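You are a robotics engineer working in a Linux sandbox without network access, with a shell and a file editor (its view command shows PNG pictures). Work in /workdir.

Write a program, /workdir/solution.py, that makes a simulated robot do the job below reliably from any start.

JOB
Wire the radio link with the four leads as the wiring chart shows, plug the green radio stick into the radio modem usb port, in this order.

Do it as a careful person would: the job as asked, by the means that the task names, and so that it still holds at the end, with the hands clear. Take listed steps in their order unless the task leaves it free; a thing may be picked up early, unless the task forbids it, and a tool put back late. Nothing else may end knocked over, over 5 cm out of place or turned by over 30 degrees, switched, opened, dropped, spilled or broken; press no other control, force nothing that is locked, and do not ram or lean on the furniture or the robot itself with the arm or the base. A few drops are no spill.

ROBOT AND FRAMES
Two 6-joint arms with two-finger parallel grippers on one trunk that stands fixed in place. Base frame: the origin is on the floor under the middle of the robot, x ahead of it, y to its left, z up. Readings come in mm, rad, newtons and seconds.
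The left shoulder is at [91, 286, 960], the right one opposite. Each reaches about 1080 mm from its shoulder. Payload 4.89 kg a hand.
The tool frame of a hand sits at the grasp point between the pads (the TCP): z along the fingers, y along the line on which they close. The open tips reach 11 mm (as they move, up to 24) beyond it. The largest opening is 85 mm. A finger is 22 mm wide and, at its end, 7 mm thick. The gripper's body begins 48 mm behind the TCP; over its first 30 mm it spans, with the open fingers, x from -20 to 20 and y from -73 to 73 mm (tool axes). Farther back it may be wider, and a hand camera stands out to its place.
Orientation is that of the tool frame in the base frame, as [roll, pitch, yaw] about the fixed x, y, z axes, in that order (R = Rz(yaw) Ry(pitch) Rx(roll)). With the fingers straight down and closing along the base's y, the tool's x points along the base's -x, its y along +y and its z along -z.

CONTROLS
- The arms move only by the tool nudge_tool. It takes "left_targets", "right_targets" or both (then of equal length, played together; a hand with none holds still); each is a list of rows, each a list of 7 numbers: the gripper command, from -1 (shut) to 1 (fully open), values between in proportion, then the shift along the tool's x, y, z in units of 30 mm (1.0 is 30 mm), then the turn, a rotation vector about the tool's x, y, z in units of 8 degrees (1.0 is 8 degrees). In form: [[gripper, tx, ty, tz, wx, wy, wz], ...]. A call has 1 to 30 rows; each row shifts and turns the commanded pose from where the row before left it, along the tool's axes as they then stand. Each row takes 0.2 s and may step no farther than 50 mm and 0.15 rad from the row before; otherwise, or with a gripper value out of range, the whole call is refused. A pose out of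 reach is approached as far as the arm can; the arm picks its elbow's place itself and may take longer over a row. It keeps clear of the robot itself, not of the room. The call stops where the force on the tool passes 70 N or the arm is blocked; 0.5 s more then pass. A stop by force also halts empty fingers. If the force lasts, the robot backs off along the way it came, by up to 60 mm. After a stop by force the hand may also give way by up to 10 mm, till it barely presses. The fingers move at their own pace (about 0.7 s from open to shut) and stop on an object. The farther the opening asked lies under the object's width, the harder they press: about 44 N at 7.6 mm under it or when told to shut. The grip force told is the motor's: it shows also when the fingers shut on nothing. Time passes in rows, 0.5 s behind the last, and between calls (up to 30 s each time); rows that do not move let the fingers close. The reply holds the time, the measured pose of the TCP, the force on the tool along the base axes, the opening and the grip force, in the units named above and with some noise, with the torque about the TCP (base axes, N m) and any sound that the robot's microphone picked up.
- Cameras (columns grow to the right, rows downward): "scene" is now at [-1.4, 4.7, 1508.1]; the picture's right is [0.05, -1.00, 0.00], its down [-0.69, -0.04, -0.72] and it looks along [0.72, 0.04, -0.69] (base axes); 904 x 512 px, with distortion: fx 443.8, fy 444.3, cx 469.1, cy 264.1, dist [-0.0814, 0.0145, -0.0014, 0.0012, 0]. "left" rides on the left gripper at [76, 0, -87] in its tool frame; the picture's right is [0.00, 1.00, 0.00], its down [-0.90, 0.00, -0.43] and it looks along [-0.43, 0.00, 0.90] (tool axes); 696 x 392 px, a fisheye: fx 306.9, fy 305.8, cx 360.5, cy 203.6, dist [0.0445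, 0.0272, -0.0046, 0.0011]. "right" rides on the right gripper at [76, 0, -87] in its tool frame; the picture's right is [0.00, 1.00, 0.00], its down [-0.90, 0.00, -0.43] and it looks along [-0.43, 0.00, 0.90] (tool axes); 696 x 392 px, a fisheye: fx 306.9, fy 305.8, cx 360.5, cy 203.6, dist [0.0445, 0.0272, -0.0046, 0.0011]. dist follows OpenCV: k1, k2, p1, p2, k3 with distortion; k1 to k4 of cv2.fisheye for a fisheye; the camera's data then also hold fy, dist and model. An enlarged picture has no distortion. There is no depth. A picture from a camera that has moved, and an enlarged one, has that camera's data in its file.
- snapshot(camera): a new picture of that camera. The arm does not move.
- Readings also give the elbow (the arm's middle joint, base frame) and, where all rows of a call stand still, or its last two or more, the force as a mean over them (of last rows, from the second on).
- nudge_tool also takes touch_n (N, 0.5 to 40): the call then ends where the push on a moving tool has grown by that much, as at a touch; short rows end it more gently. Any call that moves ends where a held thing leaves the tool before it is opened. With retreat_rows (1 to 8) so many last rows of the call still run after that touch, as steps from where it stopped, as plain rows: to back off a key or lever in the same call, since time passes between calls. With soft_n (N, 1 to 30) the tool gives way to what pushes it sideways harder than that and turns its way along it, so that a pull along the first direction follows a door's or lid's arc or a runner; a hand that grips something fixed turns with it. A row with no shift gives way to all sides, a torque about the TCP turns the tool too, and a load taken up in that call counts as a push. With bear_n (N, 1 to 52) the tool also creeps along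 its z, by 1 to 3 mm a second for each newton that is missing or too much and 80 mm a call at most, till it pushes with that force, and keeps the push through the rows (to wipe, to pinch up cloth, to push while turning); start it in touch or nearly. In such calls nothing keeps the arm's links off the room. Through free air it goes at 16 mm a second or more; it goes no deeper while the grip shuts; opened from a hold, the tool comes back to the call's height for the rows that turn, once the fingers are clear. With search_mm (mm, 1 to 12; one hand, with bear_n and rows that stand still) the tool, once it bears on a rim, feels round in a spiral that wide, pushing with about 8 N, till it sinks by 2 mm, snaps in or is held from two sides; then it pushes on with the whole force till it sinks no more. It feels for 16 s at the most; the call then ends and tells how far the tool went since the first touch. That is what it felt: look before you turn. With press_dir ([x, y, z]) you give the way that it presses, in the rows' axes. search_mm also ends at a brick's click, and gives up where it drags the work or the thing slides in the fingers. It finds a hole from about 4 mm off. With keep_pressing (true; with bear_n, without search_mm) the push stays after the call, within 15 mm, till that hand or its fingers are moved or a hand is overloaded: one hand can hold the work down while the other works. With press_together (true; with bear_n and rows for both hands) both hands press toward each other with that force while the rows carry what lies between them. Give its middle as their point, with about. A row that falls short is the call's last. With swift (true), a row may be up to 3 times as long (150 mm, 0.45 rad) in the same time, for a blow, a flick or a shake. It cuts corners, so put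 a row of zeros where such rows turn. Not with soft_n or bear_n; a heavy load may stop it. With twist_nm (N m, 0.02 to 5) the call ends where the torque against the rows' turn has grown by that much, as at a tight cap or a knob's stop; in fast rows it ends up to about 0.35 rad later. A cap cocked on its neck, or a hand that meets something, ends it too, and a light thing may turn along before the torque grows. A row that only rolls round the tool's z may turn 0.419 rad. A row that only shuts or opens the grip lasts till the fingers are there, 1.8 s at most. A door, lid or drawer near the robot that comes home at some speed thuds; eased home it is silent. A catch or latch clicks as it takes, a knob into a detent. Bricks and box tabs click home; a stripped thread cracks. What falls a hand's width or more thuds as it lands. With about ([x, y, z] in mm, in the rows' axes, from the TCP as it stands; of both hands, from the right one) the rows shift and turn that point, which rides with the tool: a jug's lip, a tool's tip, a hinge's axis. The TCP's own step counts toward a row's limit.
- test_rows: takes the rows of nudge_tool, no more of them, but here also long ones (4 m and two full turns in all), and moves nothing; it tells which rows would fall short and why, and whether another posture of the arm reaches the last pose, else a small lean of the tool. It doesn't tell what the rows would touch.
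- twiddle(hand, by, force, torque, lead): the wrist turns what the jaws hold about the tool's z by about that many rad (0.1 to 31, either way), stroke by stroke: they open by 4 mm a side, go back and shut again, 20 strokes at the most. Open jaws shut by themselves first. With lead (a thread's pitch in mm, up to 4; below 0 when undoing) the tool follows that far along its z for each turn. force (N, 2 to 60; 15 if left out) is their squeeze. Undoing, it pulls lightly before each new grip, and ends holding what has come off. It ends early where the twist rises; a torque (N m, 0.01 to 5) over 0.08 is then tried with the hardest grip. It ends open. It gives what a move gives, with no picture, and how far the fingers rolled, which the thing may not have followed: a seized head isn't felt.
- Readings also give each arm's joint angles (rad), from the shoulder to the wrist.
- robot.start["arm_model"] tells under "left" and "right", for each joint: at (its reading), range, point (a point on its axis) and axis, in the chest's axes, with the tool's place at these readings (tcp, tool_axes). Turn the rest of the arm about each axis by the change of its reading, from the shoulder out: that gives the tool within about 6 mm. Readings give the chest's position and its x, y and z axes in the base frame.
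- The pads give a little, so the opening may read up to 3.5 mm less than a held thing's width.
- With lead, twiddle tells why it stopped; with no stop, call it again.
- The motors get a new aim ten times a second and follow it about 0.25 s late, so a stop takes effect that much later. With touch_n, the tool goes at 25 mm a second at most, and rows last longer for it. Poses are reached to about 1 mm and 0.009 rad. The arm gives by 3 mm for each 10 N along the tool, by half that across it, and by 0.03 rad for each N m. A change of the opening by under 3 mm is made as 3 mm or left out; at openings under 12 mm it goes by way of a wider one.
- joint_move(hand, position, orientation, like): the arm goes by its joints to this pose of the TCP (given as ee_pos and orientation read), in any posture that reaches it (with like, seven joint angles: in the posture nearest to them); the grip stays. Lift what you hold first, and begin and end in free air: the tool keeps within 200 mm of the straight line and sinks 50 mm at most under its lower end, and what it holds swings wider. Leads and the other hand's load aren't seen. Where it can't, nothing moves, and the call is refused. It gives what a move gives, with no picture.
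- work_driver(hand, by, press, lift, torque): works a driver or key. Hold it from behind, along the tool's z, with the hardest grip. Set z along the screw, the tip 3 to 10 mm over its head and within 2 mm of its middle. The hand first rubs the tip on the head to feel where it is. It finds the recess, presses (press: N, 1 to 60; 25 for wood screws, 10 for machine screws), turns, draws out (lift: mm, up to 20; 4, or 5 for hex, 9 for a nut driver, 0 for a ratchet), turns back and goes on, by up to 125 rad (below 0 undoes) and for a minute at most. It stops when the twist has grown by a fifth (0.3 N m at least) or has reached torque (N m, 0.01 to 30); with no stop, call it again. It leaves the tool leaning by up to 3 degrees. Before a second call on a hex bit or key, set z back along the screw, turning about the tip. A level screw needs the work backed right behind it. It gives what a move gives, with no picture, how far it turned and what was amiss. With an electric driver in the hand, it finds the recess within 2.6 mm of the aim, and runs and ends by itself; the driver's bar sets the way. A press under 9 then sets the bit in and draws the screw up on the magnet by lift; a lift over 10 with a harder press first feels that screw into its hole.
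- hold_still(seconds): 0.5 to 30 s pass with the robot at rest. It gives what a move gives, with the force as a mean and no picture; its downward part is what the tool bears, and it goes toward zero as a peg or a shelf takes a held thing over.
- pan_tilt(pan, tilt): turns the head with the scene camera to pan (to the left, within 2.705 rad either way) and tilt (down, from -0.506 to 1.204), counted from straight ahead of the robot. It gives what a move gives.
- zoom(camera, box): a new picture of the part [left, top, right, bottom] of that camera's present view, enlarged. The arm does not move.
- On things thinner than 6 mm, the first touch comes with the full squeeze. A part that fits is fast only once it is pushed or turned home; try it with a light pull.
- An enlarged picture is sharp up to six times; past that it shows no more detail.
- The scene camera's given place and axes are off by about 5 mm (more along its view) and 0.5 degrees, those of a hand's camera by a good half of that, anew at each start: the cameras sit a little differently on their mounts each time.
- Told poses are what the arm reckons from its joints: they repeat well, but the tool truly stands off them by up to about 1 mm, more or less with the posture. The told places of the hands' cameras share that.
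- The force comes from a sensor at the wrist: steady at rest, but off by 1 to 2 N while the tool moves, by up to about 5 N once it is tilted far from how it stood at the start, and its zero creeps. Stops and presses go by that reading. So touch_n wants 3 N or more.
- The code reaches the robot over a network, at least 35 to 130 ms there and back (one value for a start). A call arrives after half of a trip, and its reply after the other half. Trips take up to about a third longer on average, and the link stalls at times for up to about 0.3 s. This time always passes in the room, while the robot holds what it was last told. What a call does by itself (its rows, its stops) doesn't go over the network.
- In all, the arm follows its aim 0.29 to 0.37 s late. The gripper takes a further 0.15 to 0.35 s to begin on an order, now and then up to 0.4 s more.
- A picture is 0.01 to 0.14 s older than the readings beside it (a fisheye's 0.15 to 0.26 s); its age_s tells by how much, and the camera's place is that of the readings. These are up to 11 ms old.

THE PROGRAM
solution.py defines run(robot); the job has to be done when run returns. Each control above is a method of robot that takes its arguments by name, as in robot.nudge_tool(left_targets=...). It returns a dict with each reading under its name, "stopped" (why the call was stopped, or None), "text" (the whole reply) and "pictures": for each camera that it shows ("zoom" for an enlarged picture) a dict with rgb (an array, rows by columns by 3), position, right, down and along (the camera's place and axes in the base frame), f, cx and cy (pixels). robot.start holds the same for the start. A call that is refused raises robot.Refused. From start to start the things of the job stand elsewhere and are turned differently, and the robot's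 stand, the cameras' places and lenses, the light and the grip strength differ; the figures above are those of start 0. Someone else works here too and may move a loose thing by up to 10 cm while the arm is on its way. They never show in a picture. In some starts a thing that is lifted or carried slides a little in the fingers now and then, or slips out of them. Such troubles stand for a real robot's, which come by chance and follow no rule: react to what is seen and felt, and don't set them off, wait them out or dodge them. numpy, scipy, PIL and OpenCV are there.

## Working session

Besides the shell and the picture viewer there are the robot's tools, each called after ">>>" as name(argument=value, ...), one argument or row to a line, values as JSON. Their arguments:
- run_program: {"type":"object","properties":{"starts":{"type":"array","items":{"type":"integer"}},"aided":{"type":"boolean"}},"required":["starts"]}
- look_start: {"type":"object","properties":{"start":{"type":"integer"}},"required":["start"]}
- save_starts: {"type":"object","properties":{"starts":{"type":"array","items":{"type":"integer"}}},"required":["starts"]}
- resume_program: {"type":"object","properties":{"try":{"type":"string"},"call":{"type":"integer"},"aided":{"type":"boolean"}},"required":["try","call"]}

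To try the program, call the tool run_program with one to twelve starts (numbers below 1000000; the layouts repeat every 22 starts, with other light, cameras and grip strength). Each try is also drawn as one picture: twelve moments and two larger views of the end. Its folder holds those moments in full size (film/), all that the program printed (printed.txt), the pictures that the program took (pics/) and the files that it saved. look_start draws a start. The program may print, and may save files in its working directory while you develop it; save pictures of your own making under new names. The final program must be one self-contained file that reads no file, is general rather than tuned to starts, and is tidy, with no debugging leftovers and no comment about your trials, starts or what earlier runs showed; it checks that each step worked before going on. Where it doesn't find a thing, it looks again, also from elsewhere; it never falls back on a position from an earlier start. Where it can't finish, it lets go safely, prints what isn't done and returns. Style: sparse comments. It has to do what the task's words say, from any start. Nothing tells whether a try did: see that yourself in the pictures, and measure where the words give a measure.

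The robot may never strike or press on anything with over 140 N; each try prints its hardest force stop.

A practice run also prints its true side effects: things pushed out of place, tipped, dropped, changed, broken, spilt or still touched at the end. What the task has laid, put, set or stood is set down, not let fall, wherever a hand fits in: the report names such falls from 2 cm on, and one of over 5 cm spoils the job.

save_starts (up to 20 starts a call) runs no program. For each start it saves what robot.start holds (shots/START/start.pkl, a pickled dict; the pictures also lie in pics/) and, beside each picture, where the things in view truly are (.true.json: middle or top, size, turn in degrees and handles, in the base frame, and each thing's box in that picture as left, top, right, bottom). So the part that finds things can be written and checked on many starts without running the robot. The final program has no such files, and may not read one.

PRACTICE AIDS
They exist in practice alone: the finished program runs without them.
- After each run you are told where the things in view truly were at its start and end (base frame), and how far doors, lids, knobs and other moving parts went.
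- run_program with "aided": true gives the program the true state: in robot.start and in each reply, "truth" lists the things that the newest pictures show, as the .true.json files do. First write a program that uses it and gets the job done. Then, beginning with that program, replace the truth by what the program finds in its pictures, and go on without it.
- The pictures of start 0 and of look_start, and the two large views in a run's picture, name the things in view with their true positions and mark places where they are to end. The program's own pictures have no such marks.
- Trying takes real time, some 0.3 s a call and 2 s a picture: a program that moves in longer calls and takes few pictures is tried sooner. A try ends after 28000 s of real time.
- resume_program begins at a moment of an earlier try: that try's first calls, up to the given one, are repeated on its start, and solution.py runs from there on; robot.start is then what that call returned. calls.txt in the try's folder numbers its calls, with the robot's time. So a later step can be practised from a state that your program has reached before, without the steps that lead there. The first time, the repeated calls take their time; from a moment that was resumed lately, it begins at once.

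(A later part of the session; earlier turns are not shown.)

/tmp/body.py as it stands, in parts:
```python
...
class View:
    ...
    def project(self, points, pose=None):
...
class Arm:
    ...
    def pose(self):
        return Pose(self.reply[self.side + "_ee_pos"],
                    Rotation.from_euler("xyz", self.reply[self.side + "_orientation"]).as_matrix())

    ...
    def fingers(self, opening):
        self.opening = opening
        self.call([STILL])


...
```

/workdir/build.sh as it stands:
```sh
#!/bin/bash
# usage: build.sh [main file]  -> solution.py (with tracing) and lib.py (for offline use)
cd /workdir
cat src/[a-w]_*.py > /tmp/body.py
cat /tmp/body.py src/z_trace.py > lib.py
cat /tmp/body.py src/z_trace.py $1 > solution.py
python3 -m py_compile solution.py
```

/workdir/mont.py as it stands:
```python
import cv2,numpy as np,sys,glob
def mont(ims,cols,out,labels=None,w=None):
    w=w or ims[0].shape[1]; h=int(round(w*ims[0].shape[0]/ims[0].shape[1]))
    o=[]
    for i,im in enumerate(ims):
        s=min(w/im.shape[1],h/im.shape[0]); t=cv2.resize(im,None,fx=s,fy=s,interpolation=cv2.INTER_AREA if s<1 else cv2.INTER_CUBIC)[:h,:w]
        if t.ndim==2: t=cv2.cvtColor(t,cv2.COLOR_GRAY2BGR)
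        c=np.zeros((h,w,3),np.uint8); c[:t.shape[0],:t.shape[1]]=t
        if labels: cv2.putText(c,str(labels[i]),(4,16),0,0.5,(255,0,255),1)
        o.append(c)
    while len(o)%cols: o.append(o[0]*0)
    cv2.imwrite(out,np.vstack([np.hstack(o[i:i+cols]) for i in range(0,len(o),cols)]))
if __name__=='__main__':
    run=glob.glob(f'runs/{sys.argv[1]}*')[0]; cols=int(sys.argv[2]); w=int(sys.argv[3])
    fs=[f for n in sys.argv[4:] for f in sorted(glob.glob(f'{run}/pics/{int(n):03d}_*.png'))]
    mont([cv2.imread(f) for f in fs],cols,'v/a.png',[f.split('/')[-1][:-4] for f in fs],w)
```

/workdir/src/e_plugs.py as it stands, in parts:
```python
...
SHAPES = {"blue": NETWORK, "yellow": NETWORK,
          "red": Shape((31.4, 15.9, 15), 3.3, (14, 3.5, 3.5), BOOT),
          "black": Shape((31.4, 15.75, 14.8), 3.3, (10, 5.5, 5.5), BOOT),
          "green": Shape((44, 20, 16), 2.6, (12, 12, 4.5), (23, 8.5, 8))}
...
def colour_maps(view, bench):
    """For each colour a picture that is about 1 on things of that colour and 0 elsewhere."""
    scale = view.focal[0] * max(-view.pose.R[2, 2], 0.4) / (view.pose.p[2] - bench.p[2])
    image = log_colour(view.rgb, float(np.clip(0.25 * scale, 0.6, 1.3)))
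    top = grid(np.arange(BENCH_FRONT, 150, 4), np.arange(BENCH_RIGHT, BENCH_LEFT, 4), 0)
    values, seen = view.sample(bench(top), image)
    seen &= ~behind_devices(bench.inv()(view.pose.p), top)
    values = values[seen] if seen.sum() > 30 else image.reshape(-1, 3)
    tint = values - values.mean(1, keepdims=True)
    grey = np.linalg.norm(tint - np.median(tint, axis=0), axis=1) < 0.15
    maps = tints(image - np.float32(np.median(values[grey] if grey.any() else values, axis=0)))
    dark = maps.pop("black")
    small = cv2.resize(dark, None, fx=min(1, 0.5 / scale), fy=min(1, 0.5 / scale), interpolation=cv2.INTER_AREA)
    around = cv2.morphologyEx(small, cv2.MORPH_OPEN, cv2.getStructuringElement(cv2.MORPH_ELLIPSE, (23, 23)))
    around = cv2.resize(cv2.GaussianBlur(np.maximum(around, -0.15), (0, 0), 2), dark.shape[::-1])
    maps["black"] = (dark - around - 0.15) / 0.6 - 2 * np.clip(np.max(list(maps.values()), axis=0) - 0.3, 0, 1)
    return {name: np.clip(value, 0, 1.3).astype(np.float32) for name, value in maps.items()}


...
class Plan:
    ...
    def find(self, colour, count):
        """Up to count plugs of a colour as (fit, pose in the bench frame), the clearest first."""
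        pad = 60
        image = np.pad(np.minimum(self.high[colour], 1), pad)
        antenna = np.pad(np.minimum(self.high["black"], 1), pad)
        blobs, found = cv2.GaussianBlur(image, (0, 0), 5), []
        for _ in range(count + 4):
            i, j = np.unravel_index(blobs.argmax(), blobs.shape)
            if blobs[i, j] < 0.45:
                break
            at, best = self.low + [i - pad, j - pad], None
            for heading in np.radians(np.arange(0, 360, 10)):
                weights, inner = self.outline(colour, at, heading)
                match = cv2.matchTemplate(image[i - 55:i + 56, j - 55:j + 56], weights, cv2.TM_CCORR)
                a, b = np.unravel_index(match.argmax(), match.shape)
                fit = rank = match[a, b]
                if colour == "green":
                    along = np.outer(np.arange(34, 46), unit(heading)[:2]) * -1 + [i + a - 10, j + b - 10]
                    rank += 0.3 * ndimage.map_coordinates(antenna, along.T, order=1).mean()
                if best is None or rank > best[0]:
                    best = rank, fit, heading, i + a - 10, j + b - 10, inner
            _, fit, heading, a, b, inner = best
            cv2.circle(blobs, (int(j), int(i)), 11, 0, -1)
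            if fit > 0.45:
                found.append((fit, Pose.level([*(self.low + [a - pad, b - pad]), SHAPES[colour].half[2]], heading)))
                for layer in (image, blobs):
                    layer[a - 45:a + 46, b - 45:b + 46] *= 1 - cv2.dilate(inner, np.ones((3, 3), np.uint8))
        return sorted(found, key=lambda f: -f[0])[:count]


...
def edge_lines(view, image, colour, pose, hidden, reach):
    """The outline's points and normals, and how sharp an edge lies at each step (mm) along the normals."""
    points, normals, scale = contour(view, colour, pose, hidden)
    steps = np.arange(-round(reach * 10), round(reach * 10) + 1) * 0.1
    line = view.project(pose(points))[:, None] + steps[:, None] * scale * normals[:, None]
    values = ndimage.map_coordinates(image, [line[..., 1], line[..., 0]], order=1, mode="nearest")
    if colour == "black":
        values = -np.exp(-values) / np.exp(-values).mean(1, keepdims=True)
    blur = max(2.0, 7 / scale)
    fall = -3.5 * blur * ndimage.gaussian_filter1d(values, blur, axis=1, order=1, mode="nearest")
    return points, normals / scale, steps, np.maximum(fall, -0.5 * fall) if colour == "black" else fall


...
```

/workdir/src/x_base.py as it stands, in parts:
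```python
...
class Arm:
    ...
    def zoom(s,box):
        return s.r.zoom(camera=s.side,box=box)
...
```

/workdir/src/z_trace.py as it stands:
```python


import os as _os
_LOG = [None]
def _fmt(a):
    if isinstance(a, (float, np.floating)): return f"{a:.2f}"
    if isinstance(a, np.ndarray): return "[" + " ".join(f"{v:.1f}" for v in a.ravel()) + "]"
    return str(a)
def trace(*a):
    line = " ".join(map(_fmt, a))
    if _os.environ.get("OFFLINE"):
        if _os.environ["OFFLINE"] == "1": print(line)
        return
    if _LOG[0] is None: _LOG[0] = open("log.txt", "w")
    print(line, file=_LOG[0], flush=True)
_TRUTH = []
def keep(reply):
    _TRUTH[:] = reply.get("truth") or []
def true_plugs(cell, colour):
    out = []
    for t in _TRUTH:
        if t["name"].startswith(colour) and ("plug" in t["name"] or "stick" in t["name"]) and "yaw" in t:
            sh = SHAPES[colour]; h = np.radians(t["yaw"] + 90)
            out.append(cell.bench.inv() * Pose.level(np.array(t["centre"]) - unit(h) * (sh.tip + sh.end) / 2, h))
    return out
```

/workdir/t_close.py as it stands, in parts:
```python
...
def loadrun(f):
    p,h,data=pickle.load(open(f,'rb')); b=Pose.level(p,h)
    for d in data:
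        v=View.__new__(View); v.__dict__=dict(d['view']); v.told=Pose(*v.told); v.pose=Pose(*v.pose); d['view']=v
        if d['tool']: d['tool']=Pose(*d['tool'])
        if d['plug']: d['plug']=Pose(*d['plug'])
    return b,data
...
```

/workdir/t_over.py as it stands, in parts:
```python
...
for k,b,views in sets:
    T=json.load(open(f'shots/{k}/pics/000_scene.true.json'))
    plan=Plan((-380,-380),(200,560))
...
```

View /workdir/v/a.png

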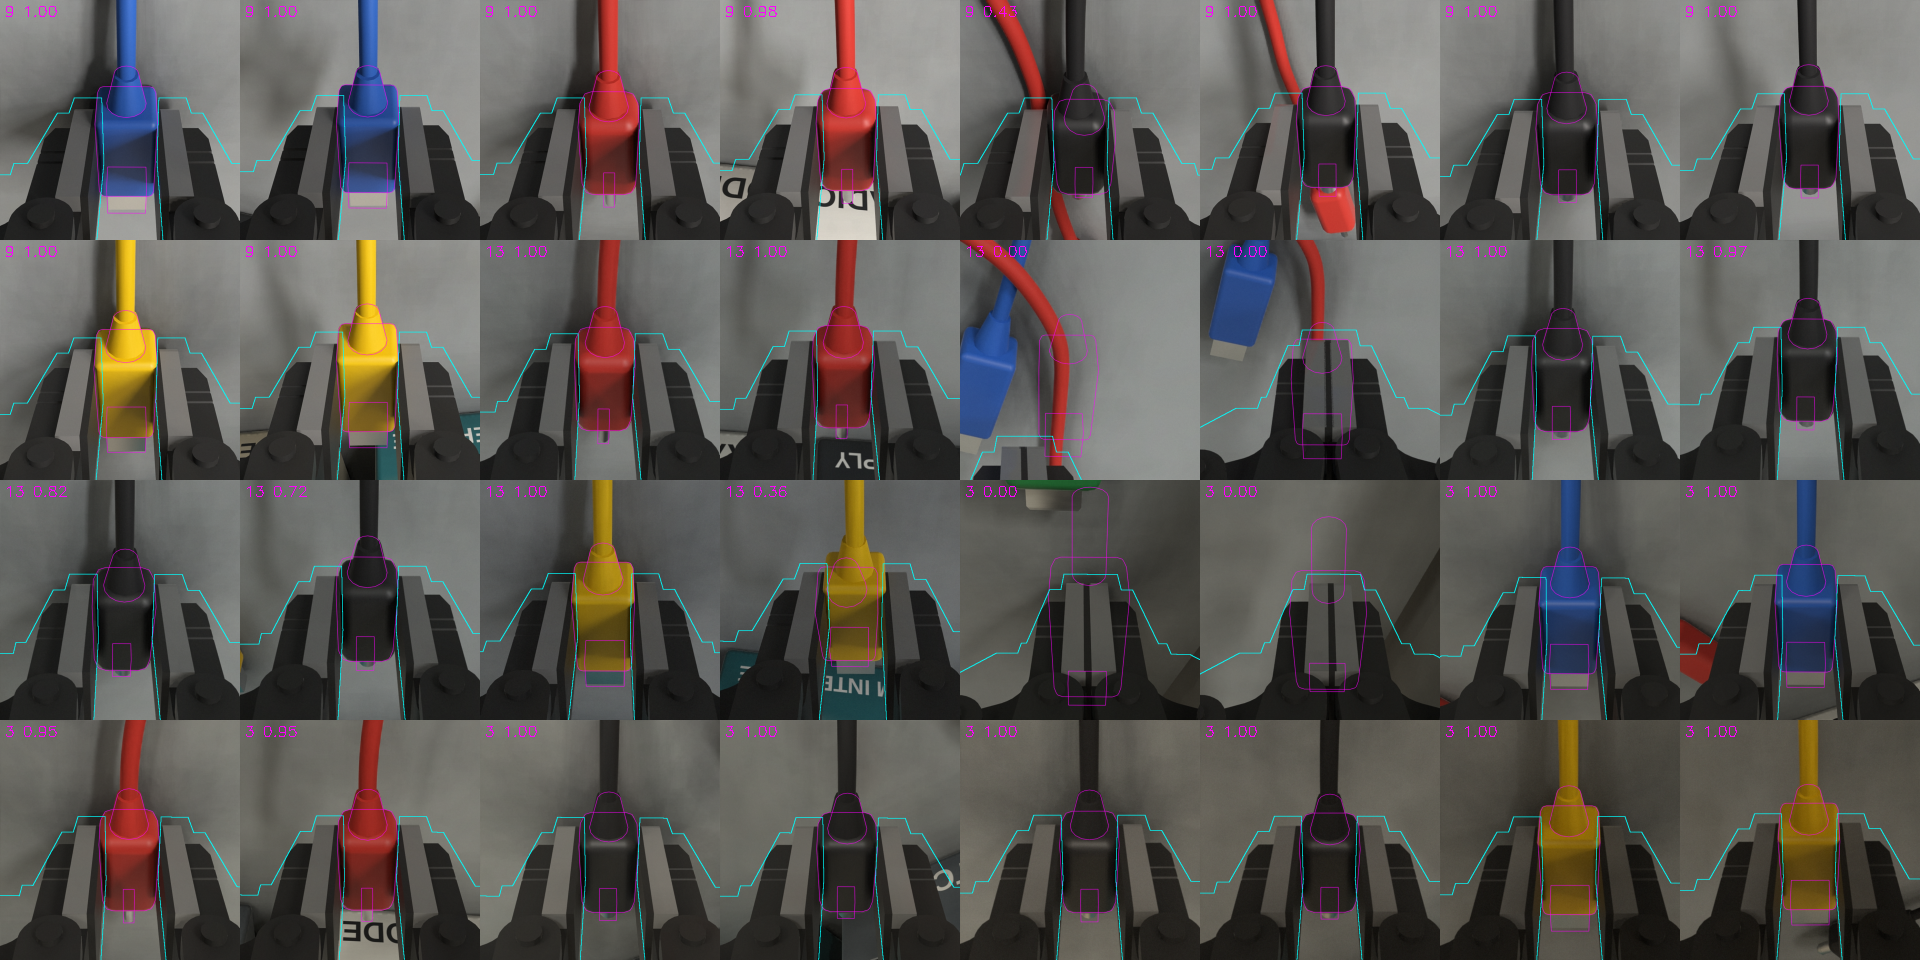

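```bash
cd /workdir && sed -i "s/000_scene.true.json'))/000_scene.true.json'))['things']/" t_over.py && python3 t_over.py
```

```text
7 blue 0.92/1.00(2, 0) 0.91/1.00(2, 0)
7 yellow 0.88/1.00(2, -4) 0.86/1.00(2, -4)
7 red 0.91/1.00(2, 0) 0.91/1.00(2, 0)
7 black 0.64/0.96(2, 0) 0.62/0.72(99, 99) 0.62/0.86(2, 0) 0.53/0.44(64, 1)
7 green 0.83/0.99(4, -1)
9 blue 0.88/1.00(3, -2) 0.86/1.00(3, -3)
9 yellow 0.82/1.00(4, -3) 0.82/1.00(3, -2)
9 red 0.88/1.00(3, 0) 0.86/1.00(3, 0)
9 black 0.66/0.98(99, 99) 0.64/0.94(99, 99) 0.59/0.96(13, -2) 0.59/0.93(84, 11) 0.56/0.79(11, -23)
9 green
13 blue 0.88/1.00(2, 1) 0.56/0.90(2, -1)
13 yellow 0.88/1.00(2, -1) 0.88/1.00(2, -1)
13 red 0.89/1.00(2, 1) 0.88/1.00(3, 2)
13 black 0.61/1.00(1, 0) 0.59/1.00(1, 1) 0.50/0.74(99, 99) 0.48/0.43(44, 0)
13 green
20 blue 0.88/1.00(2, -2) 0.87/1.00(2, -1)
20 yellow 0.83/1.00(3, 4) 0.81/1.00(2, 4)
20 red 0.90/1.00(1, -1) 0.89/1.00(2, -1)
20 black 0.66/1.00(1, -3) 0.64/1.00(2, 0) 0.59/0.87(99, 99) 0.58/0.88(99, 99)
20 green
3 blue 0.87/1.00(3, 0) 0.86/1.00(3, 1)
3 yellow 0.91/1.00(3, 0) 0.90/1.00(3, 0)
3 red 0.86/1.00(3, 0) 0.85/1.00(2, -1)
3 black 0.75/1.00(2, 0) 0.69/0.98(2, 0) 0.58/0.83(99, 99) 0.47/0.50(79, -176) 0.47/0.69(99, 99)
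3 green 0.78/1.00(4, -1)
8 blue 0.86/1.00(1, 0) 0.86/1.00(2, -2)
8 yellow 0.89/1.00(2, 1) 0.89/1.00(2, 3)
8 red 0.92/1.00(1, 1) 0.90/1.00(1, 0)
8 black 0.71/1.00(1, -1) 0.62/1.00(1, -1) 0.55/0.62(99, 99) 0.48/0.57(99, 99) 0.47/0.60(81, 178)
8 green 0.88/1.00(2, 0)
```

View /workdir/v/a.png

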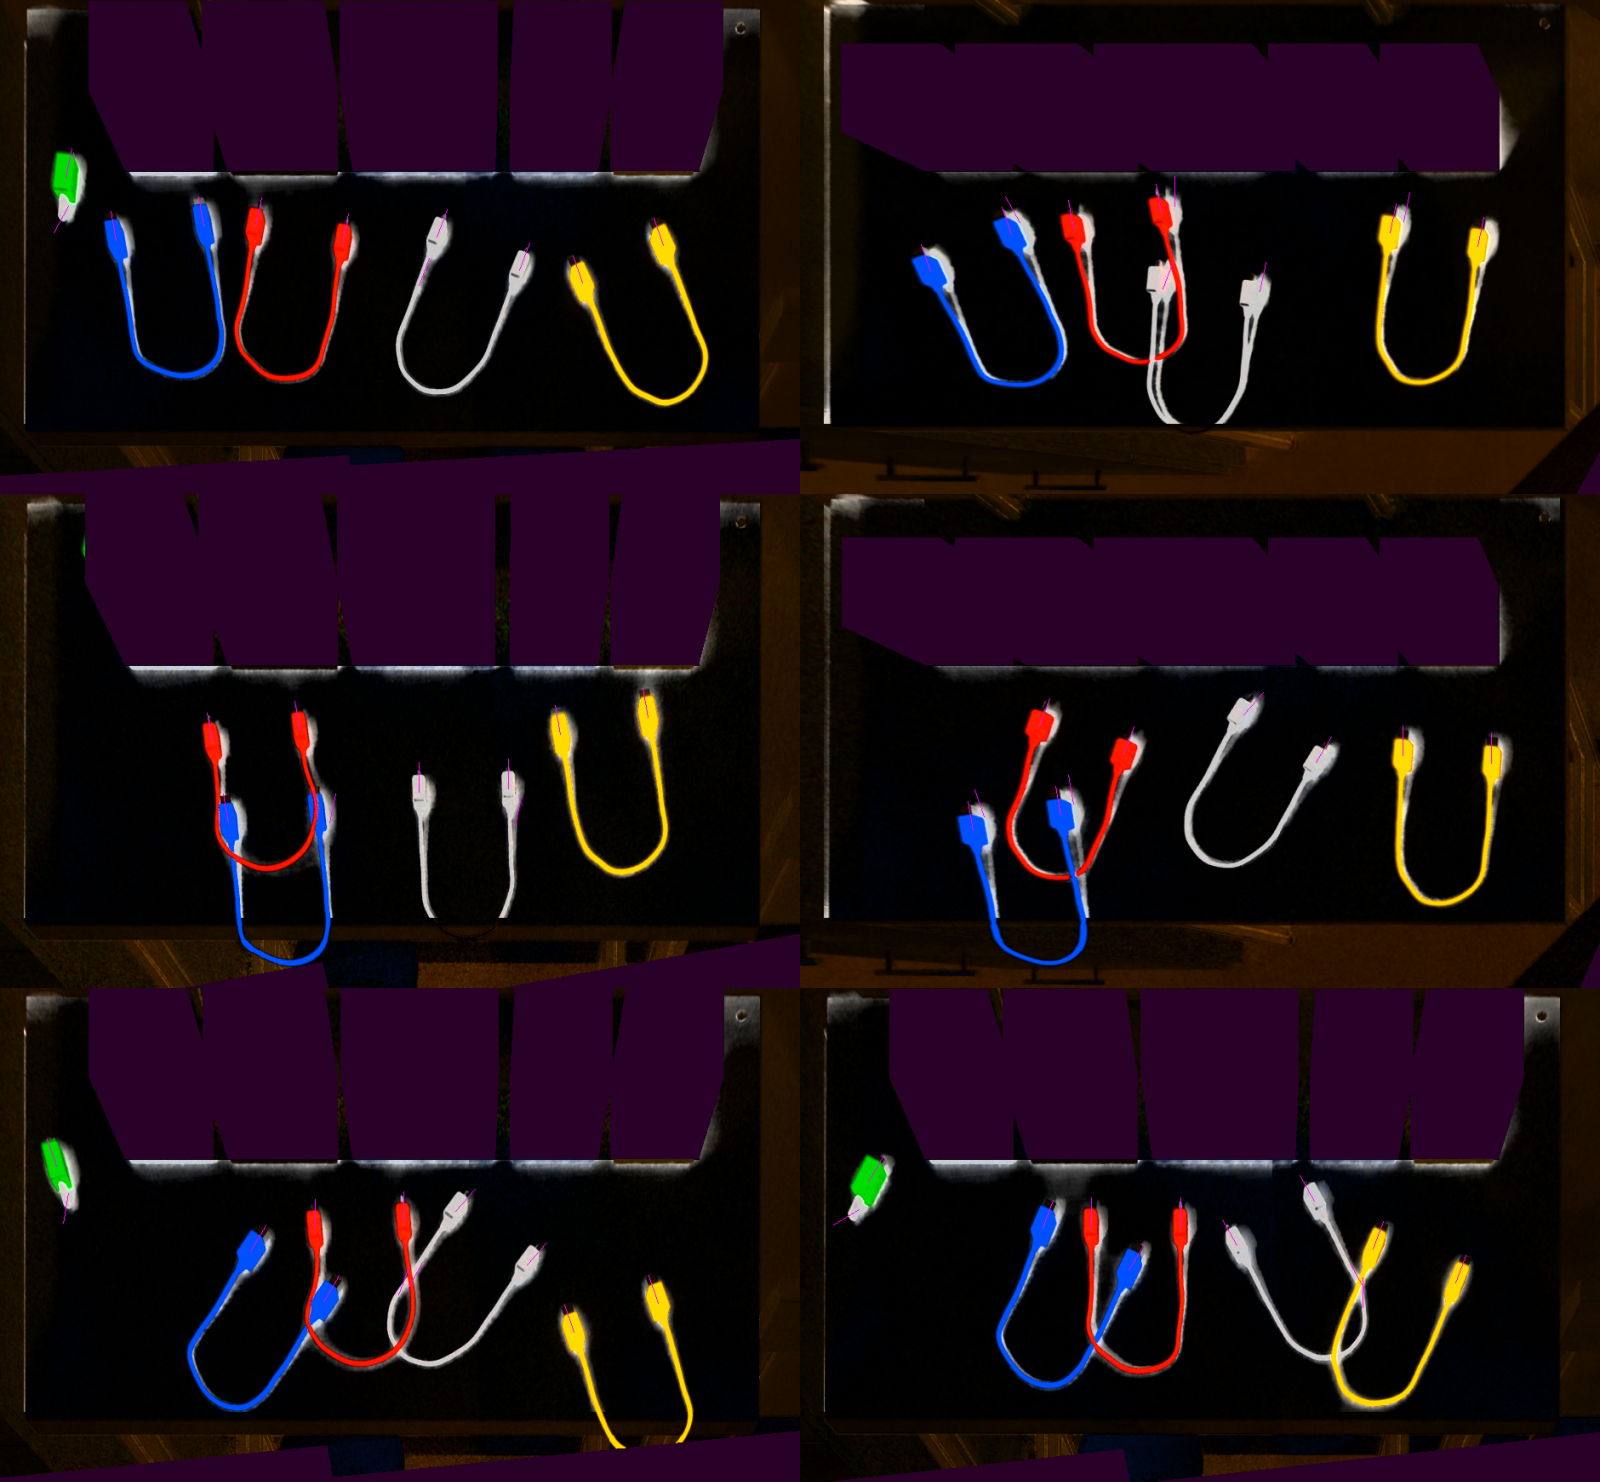

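```bash
cd /workdir && python3 - <<'E'
from t_close import *
b,data=loadrun('runs/007_start9/close.pkl')
ims=[]
for d in data[:2]:
    v=d['view']; uv=v.project(b([-130,90,0])).astype(int); print(uv,v.focal[0]/np.linalg.norm(v.pose.p-b([-130,90,0])))
    ims.append(v.rgb[max(uv[1]-110,0):uv[1]+110,max(uv[0]-140,0):uv[0]+140,::-1].copy())
mont(ims,2,'v/a.png',None,800)
E
```

```text
[319 119] 0.7047065141238691
[510 404] 1.1085695263291069
```

View /workdir/v/a.png

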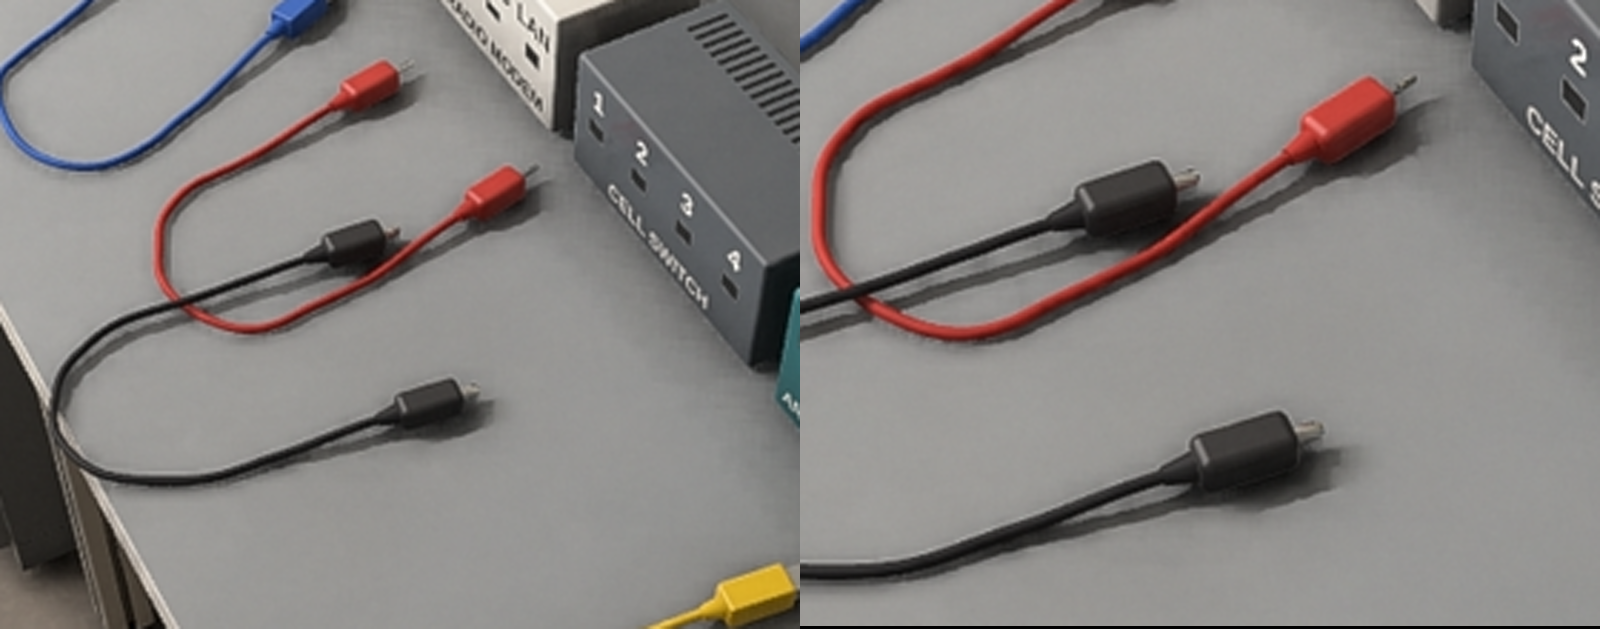

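```bash
cd /workdir && python3 - <<'E'
p='src/e_plugs.py'; s=open(p).read()
s=s.replace('(dark - around - 0.15) / 0.6','(dark - around - 0.4) / 0.5')
s=s.replace('''        antenna = np.pad(''','''        if colour == "black":
            others = np.uint8(np.max([self.high[name] for name in SHAPES if name != colour], axis=0) > 0.5)
            shade = cv2.dilate(cv2.morphologyEx(others, cv2.MORPH_OPEN, disc(5)), disc(11))
            image *= np.pad(1 - np.float32(0.5) * shade, pad, constant_values=1)
        antenna = np.pad(''')
s=s.replace("            if fit > 0.45:","            if fit > 0.35:").replace("if blobs[i, j] < 0.45","if blobs[i, j] < 0.4")
open(p,'w').write(s)
p='src/a_geom.py'; s=open(p).read()
s+='''

def disc(radius):
    return cv2.getStructuringElement(cv2.MORPH_ELLIPSE, (2 * radius + 1,) * 2)
'''
open(p,'w').write(s)
E
sed -i 's/cv2.getStructuringElement(cv2.MORPH_ELLIPSE, (23, 23))/disc(11)/' src/e_plugs.py; ./build.sh;  python3 t_over.py | grep "black\|green"
```

```text
7 black 0.78/0.96(2, 0) 0.70/0.86(2, 0) 0.42/0.43(74, 2) 0.40/0.69(99, 99)
7 green 0.77/1.00(4, 1)
9 black 0.62/0.96(13, -3) 0.62/0.79(11, -23) 0.52/0.46(58, -15) 0.47/0.55(99, 99) 0.39/0.50(99, 99)
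9 green
13 black 0.67/1.00(1, 179) 0.64/1.00(1, 1) 0.46/0.45(62, 0) 0.35/0.41(36, 2)
13 green
20 black 0.77/1.00(1, 0) 0.76/1.00(2, 1) 0.44/0.57(99, 99) 0.40/0.40(59, -7)
20 green
3 black 0.82/1.00(2, 0) 0.80/0.98(2, 0) 0.45/0.84(99, 99) 0.41/0.50(79, -176) 0.39/0.68(99, 99)
3 green 0.78/1.00(4, -1)
8 black 0.82/1.00(1, -1) 0.77/1.00(1, -1) 0.38/0.52(99, 99) 0.37/0.69(99, 99)
8 green 0.84/1.00(2, 2)
```

View /workdir/v/a.png

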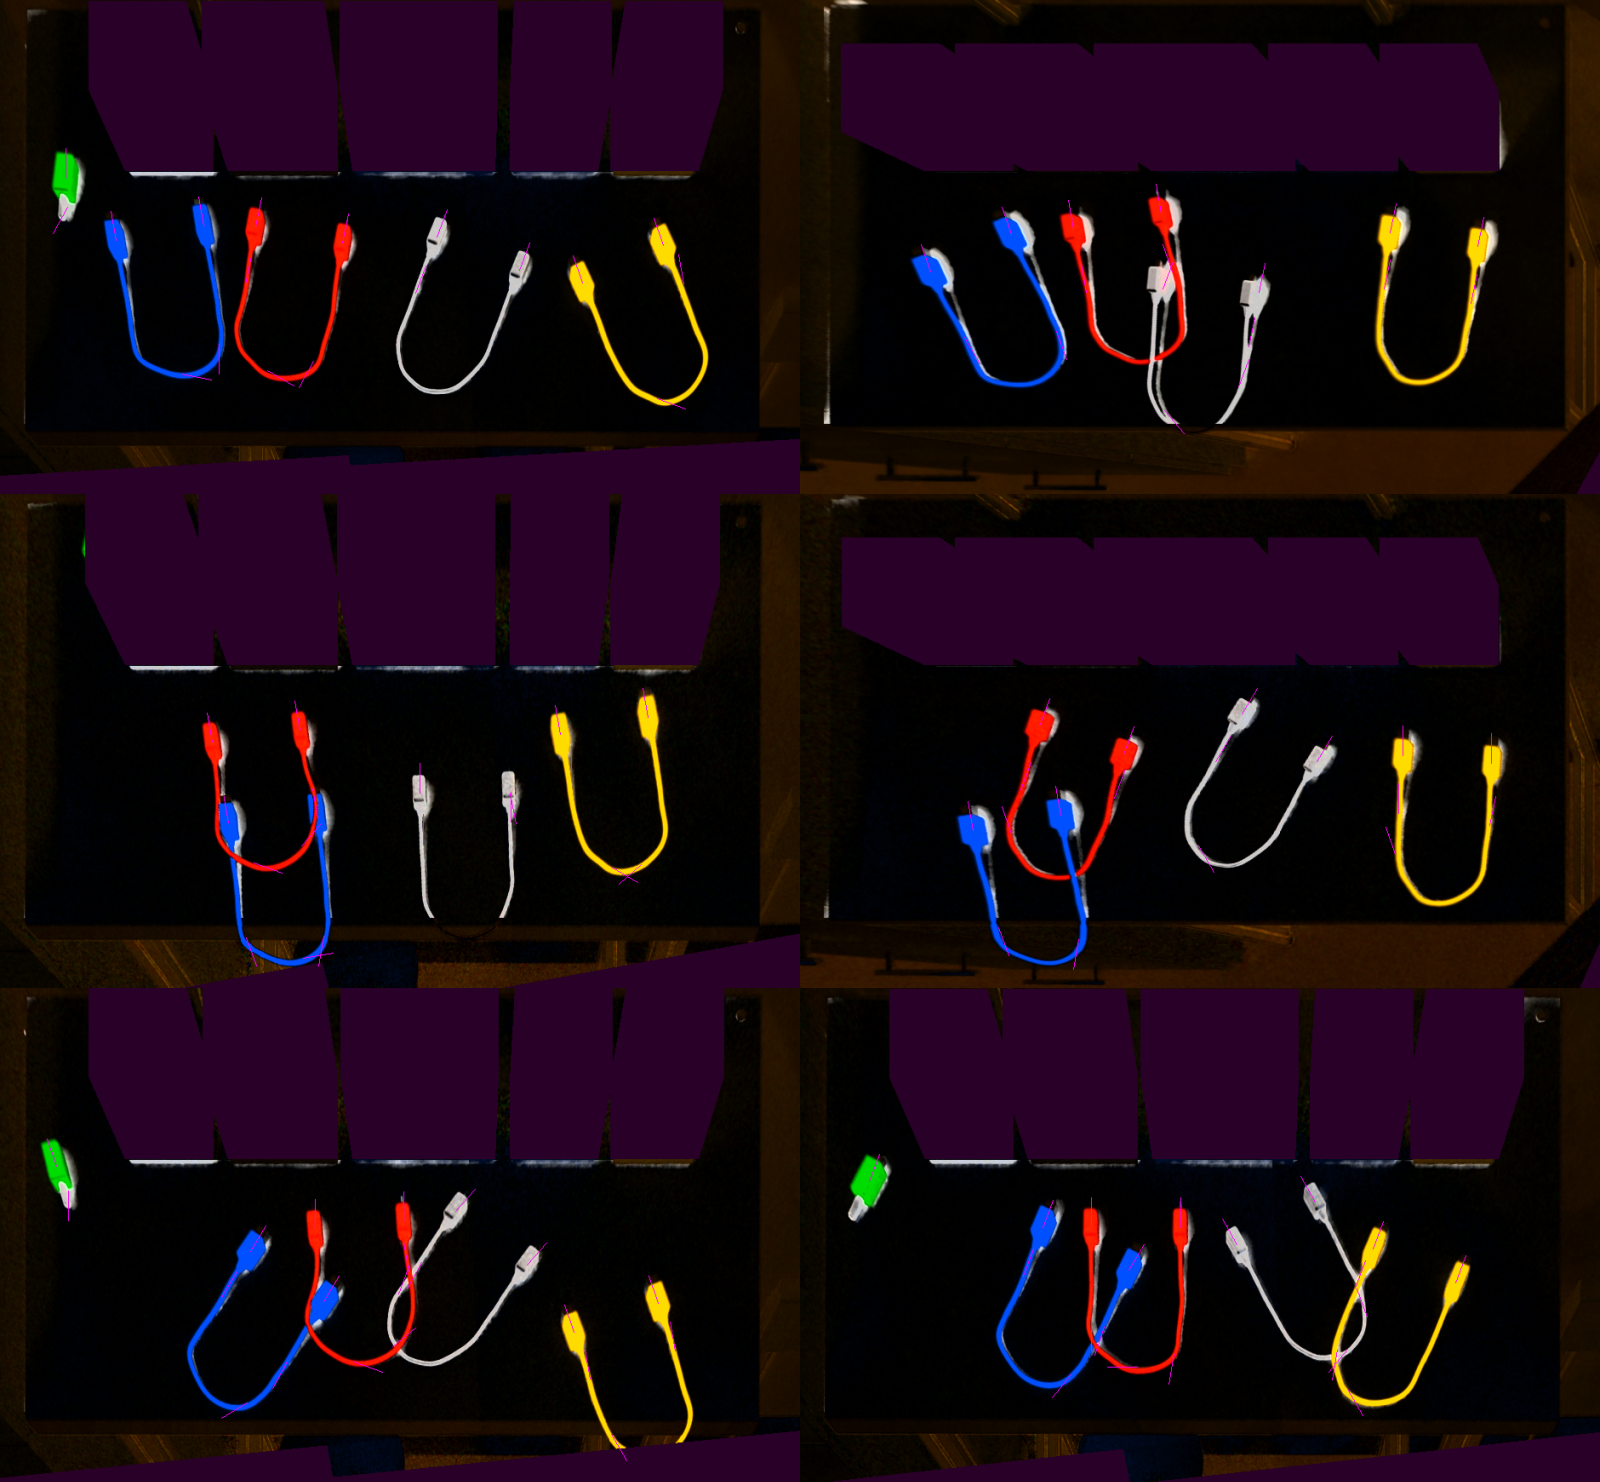

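```bash
cd /workdir && grep -n "7[345]\.[0-9] s" runs/007_start13/calls.txt; cat > src/x_t.py <<'E'


def run(robot):
    arm = Arm(robot, "left"); arm.opening = 40
    for o in (34, 31, 28, 25, 22, 19, 16, 13, 10, 0):
        arm.fingers(o)
        r = arm.reply
        print(o, r["time_s"], r["left_ee_pos"], r["left_wrist_force"], r["left_finger_gap"], r["left_gripper_force"], (r["stopped"] or "")[:80])
        if o in (25, 22, 19, 16, 0): robot.zoom(camera="left", box=[260, 200, 460, 390])
E
./build.sh src/x_t.py
```

```text
52:52 73.2 s nudge_tool
53:53 74.1 s nudge_tool
54:54 74.2 s zoom
55:55 75.8 s nudge_tool
56:56 75.9 s zoom
```

>>> resume_program(
  try="007_start13",
  call=54,
)

```text
start 13: the program ran to its end; ended at 93 s after 15 calls; force stops 0; side effects: rl blue lead a is still touched; rl red lead is still touched; picture: runs/008_start13/film.png
truly, at the start (base frame, mm): blue network lead middle [611.0, 277.0, 743.0]; blue network plug middle [711.0, 340.0, 747.0], turned -84.0 degrees; blue network plug middle [722.0, 236.0, 747.0], turned -84.0 degrees; red trigger lead middle [709.0, 293.0, 752.0]; red trigger plug middle [806.0, 359.0, 747.0], turned -83.0 degrees; red trigger plug middle [819.0, 256.0, 747.0], turned -83.0 degrees; black power lead middle [641.0, 61.0, 743.0]; black power plug middle [744.0, 117.0, 747.0], turned -88.0 degrees; black power plug middle [748.0, 13.0, 747.0], turned -88.0 degrees; yellow network lead middle [720.0, -119.0, 743.0]; yellow network plug middle [815.0, -47.0, 747.0], turned -79.0 degrees; yellow network plug middle [835.0, -149.0, 747.0], turned -79.0 degrees; green radio stick middle [1027.0, 497.0, 748.0], turned -102.0 degrees; yellow cleaning cloth middle [819.0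, 758.0, 851.0], its own corners [[948.0, 899.0, 851.0], [688.0, 889.0, 851.0], [695.0, 626.0, 851.0], [954.0, 636.0, 852.0]], 100% lying open
truly, at the end (base frame, mm): blue network lead middle [612.0, 277.0, 743.0]; blue network plug middle [713.0, 338.0, 749.0], turned -88.0 degrees; blue network plug middle [722.0, 236.0, 747.0], turned -84.0 degrees; red trigger lead middle [708.0, 294.0, 754.0]; red trigger plug middle [807.0, 361.0, 747.0], turned -80.0 degrees; red trigger plug middle [819.0, 257.0, 747.0], turned -84.0 degrees; black power lead middle [641.0, 61.0, 743.0]; black power plug middle [744.0, 117.0, 747.0], turned -88.0 degrees; black power plug middle [748.0, 13.0, 747.0], turned -88.0 degrees; yellow network lead middle [720.0, -119.0, 743.0]; yellow network plug middle [815.0, -47.0, 747.0], turned -79.0 degrees; yellow network plug middle [835.0, -149.0, 747.0], turned -79.0 degrees; green radio stick middle [1027.0, 497.0, 748.0], turned -102.0 degrees; radio modem usb port middle [901.0, 277.0, 780.0], turned -90.0 degrees; yellow cleaning cloth middle [819.0, 758.0, 851.0], its own corners [[948.0, 899.0, 851.0], [688.0, 889.0, 851.0], [695.0, 626.0, 851.0], [954.0, 636.0, 852.0]], 100% lying open
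truly, parts that move: top tool drawer unit drawer slides from 0 (shut) to 405 (open) mm: 0 at the start, 0 to 0 on the way, 0 at the end
34 75.3 [703.9, 338.8, 768.2] [0.1, 0.2, 0.3] 33.6 0.1 
31 76.7 [703.9, 338.8, 768.2] [0.0, 0.1, 0.6] 30.7 0.0 
28 78.2 [703.9, 338.8, 768.2] [0.0, 0.3, 0.7] 27.5 0.1 
25 79.6 [703.9, 338.8, 768.2] [0.3, 0.2, 0.2] 24.9 0.1 
22 81.1 [703.9, 338.9, 768.2] [-0.4, 0.3, 0.7] 22.0 0.1 
19 82.7 [703.9, 338.8, 768.2] [-0.1, 0.2, 0.5] 19.7 3.7 
16 84.2 [704.0, 338.8, 768.2] [-0.1, 0.2, 0.6] 18.0 10.4 
13 85.4 [704.1, 338.8, 768.3] [-0.1, -0.1, 0.6] 16.8 16.1 
10 87.2 [704.1, 338.9, 771.5] [-1.2, -0.7, 8.2] 18.0 37.2 
0 92.8 [704.2, 338.8, 771.5] [0.1, -0.1, 7.4] 18.0 37.3
```

```bash
cd /workdir && ls runs/008_start13/pics/*.png | tail -6; python3 - <<'E'
import cv2,glob
from mont import mont
f=sorted(glob.glob('runs/008_start13/pics/*zoom.png'))[-5:]
mont([cv2.imread(x) for x in f],5,'v/a.png',['25','22','19','16','0'],380)
E
```

```text
runs/008_start13/pics/066_zoom.png
runs/008_start13/pics/072_zoom.png
runs/008_start13/pics/074_zoom.png
runs/008_start13/pics/076_zoom.png
runs/008_start13/pics/078_zoom.png
runs/008_start13/pics/084_zoom.png
```

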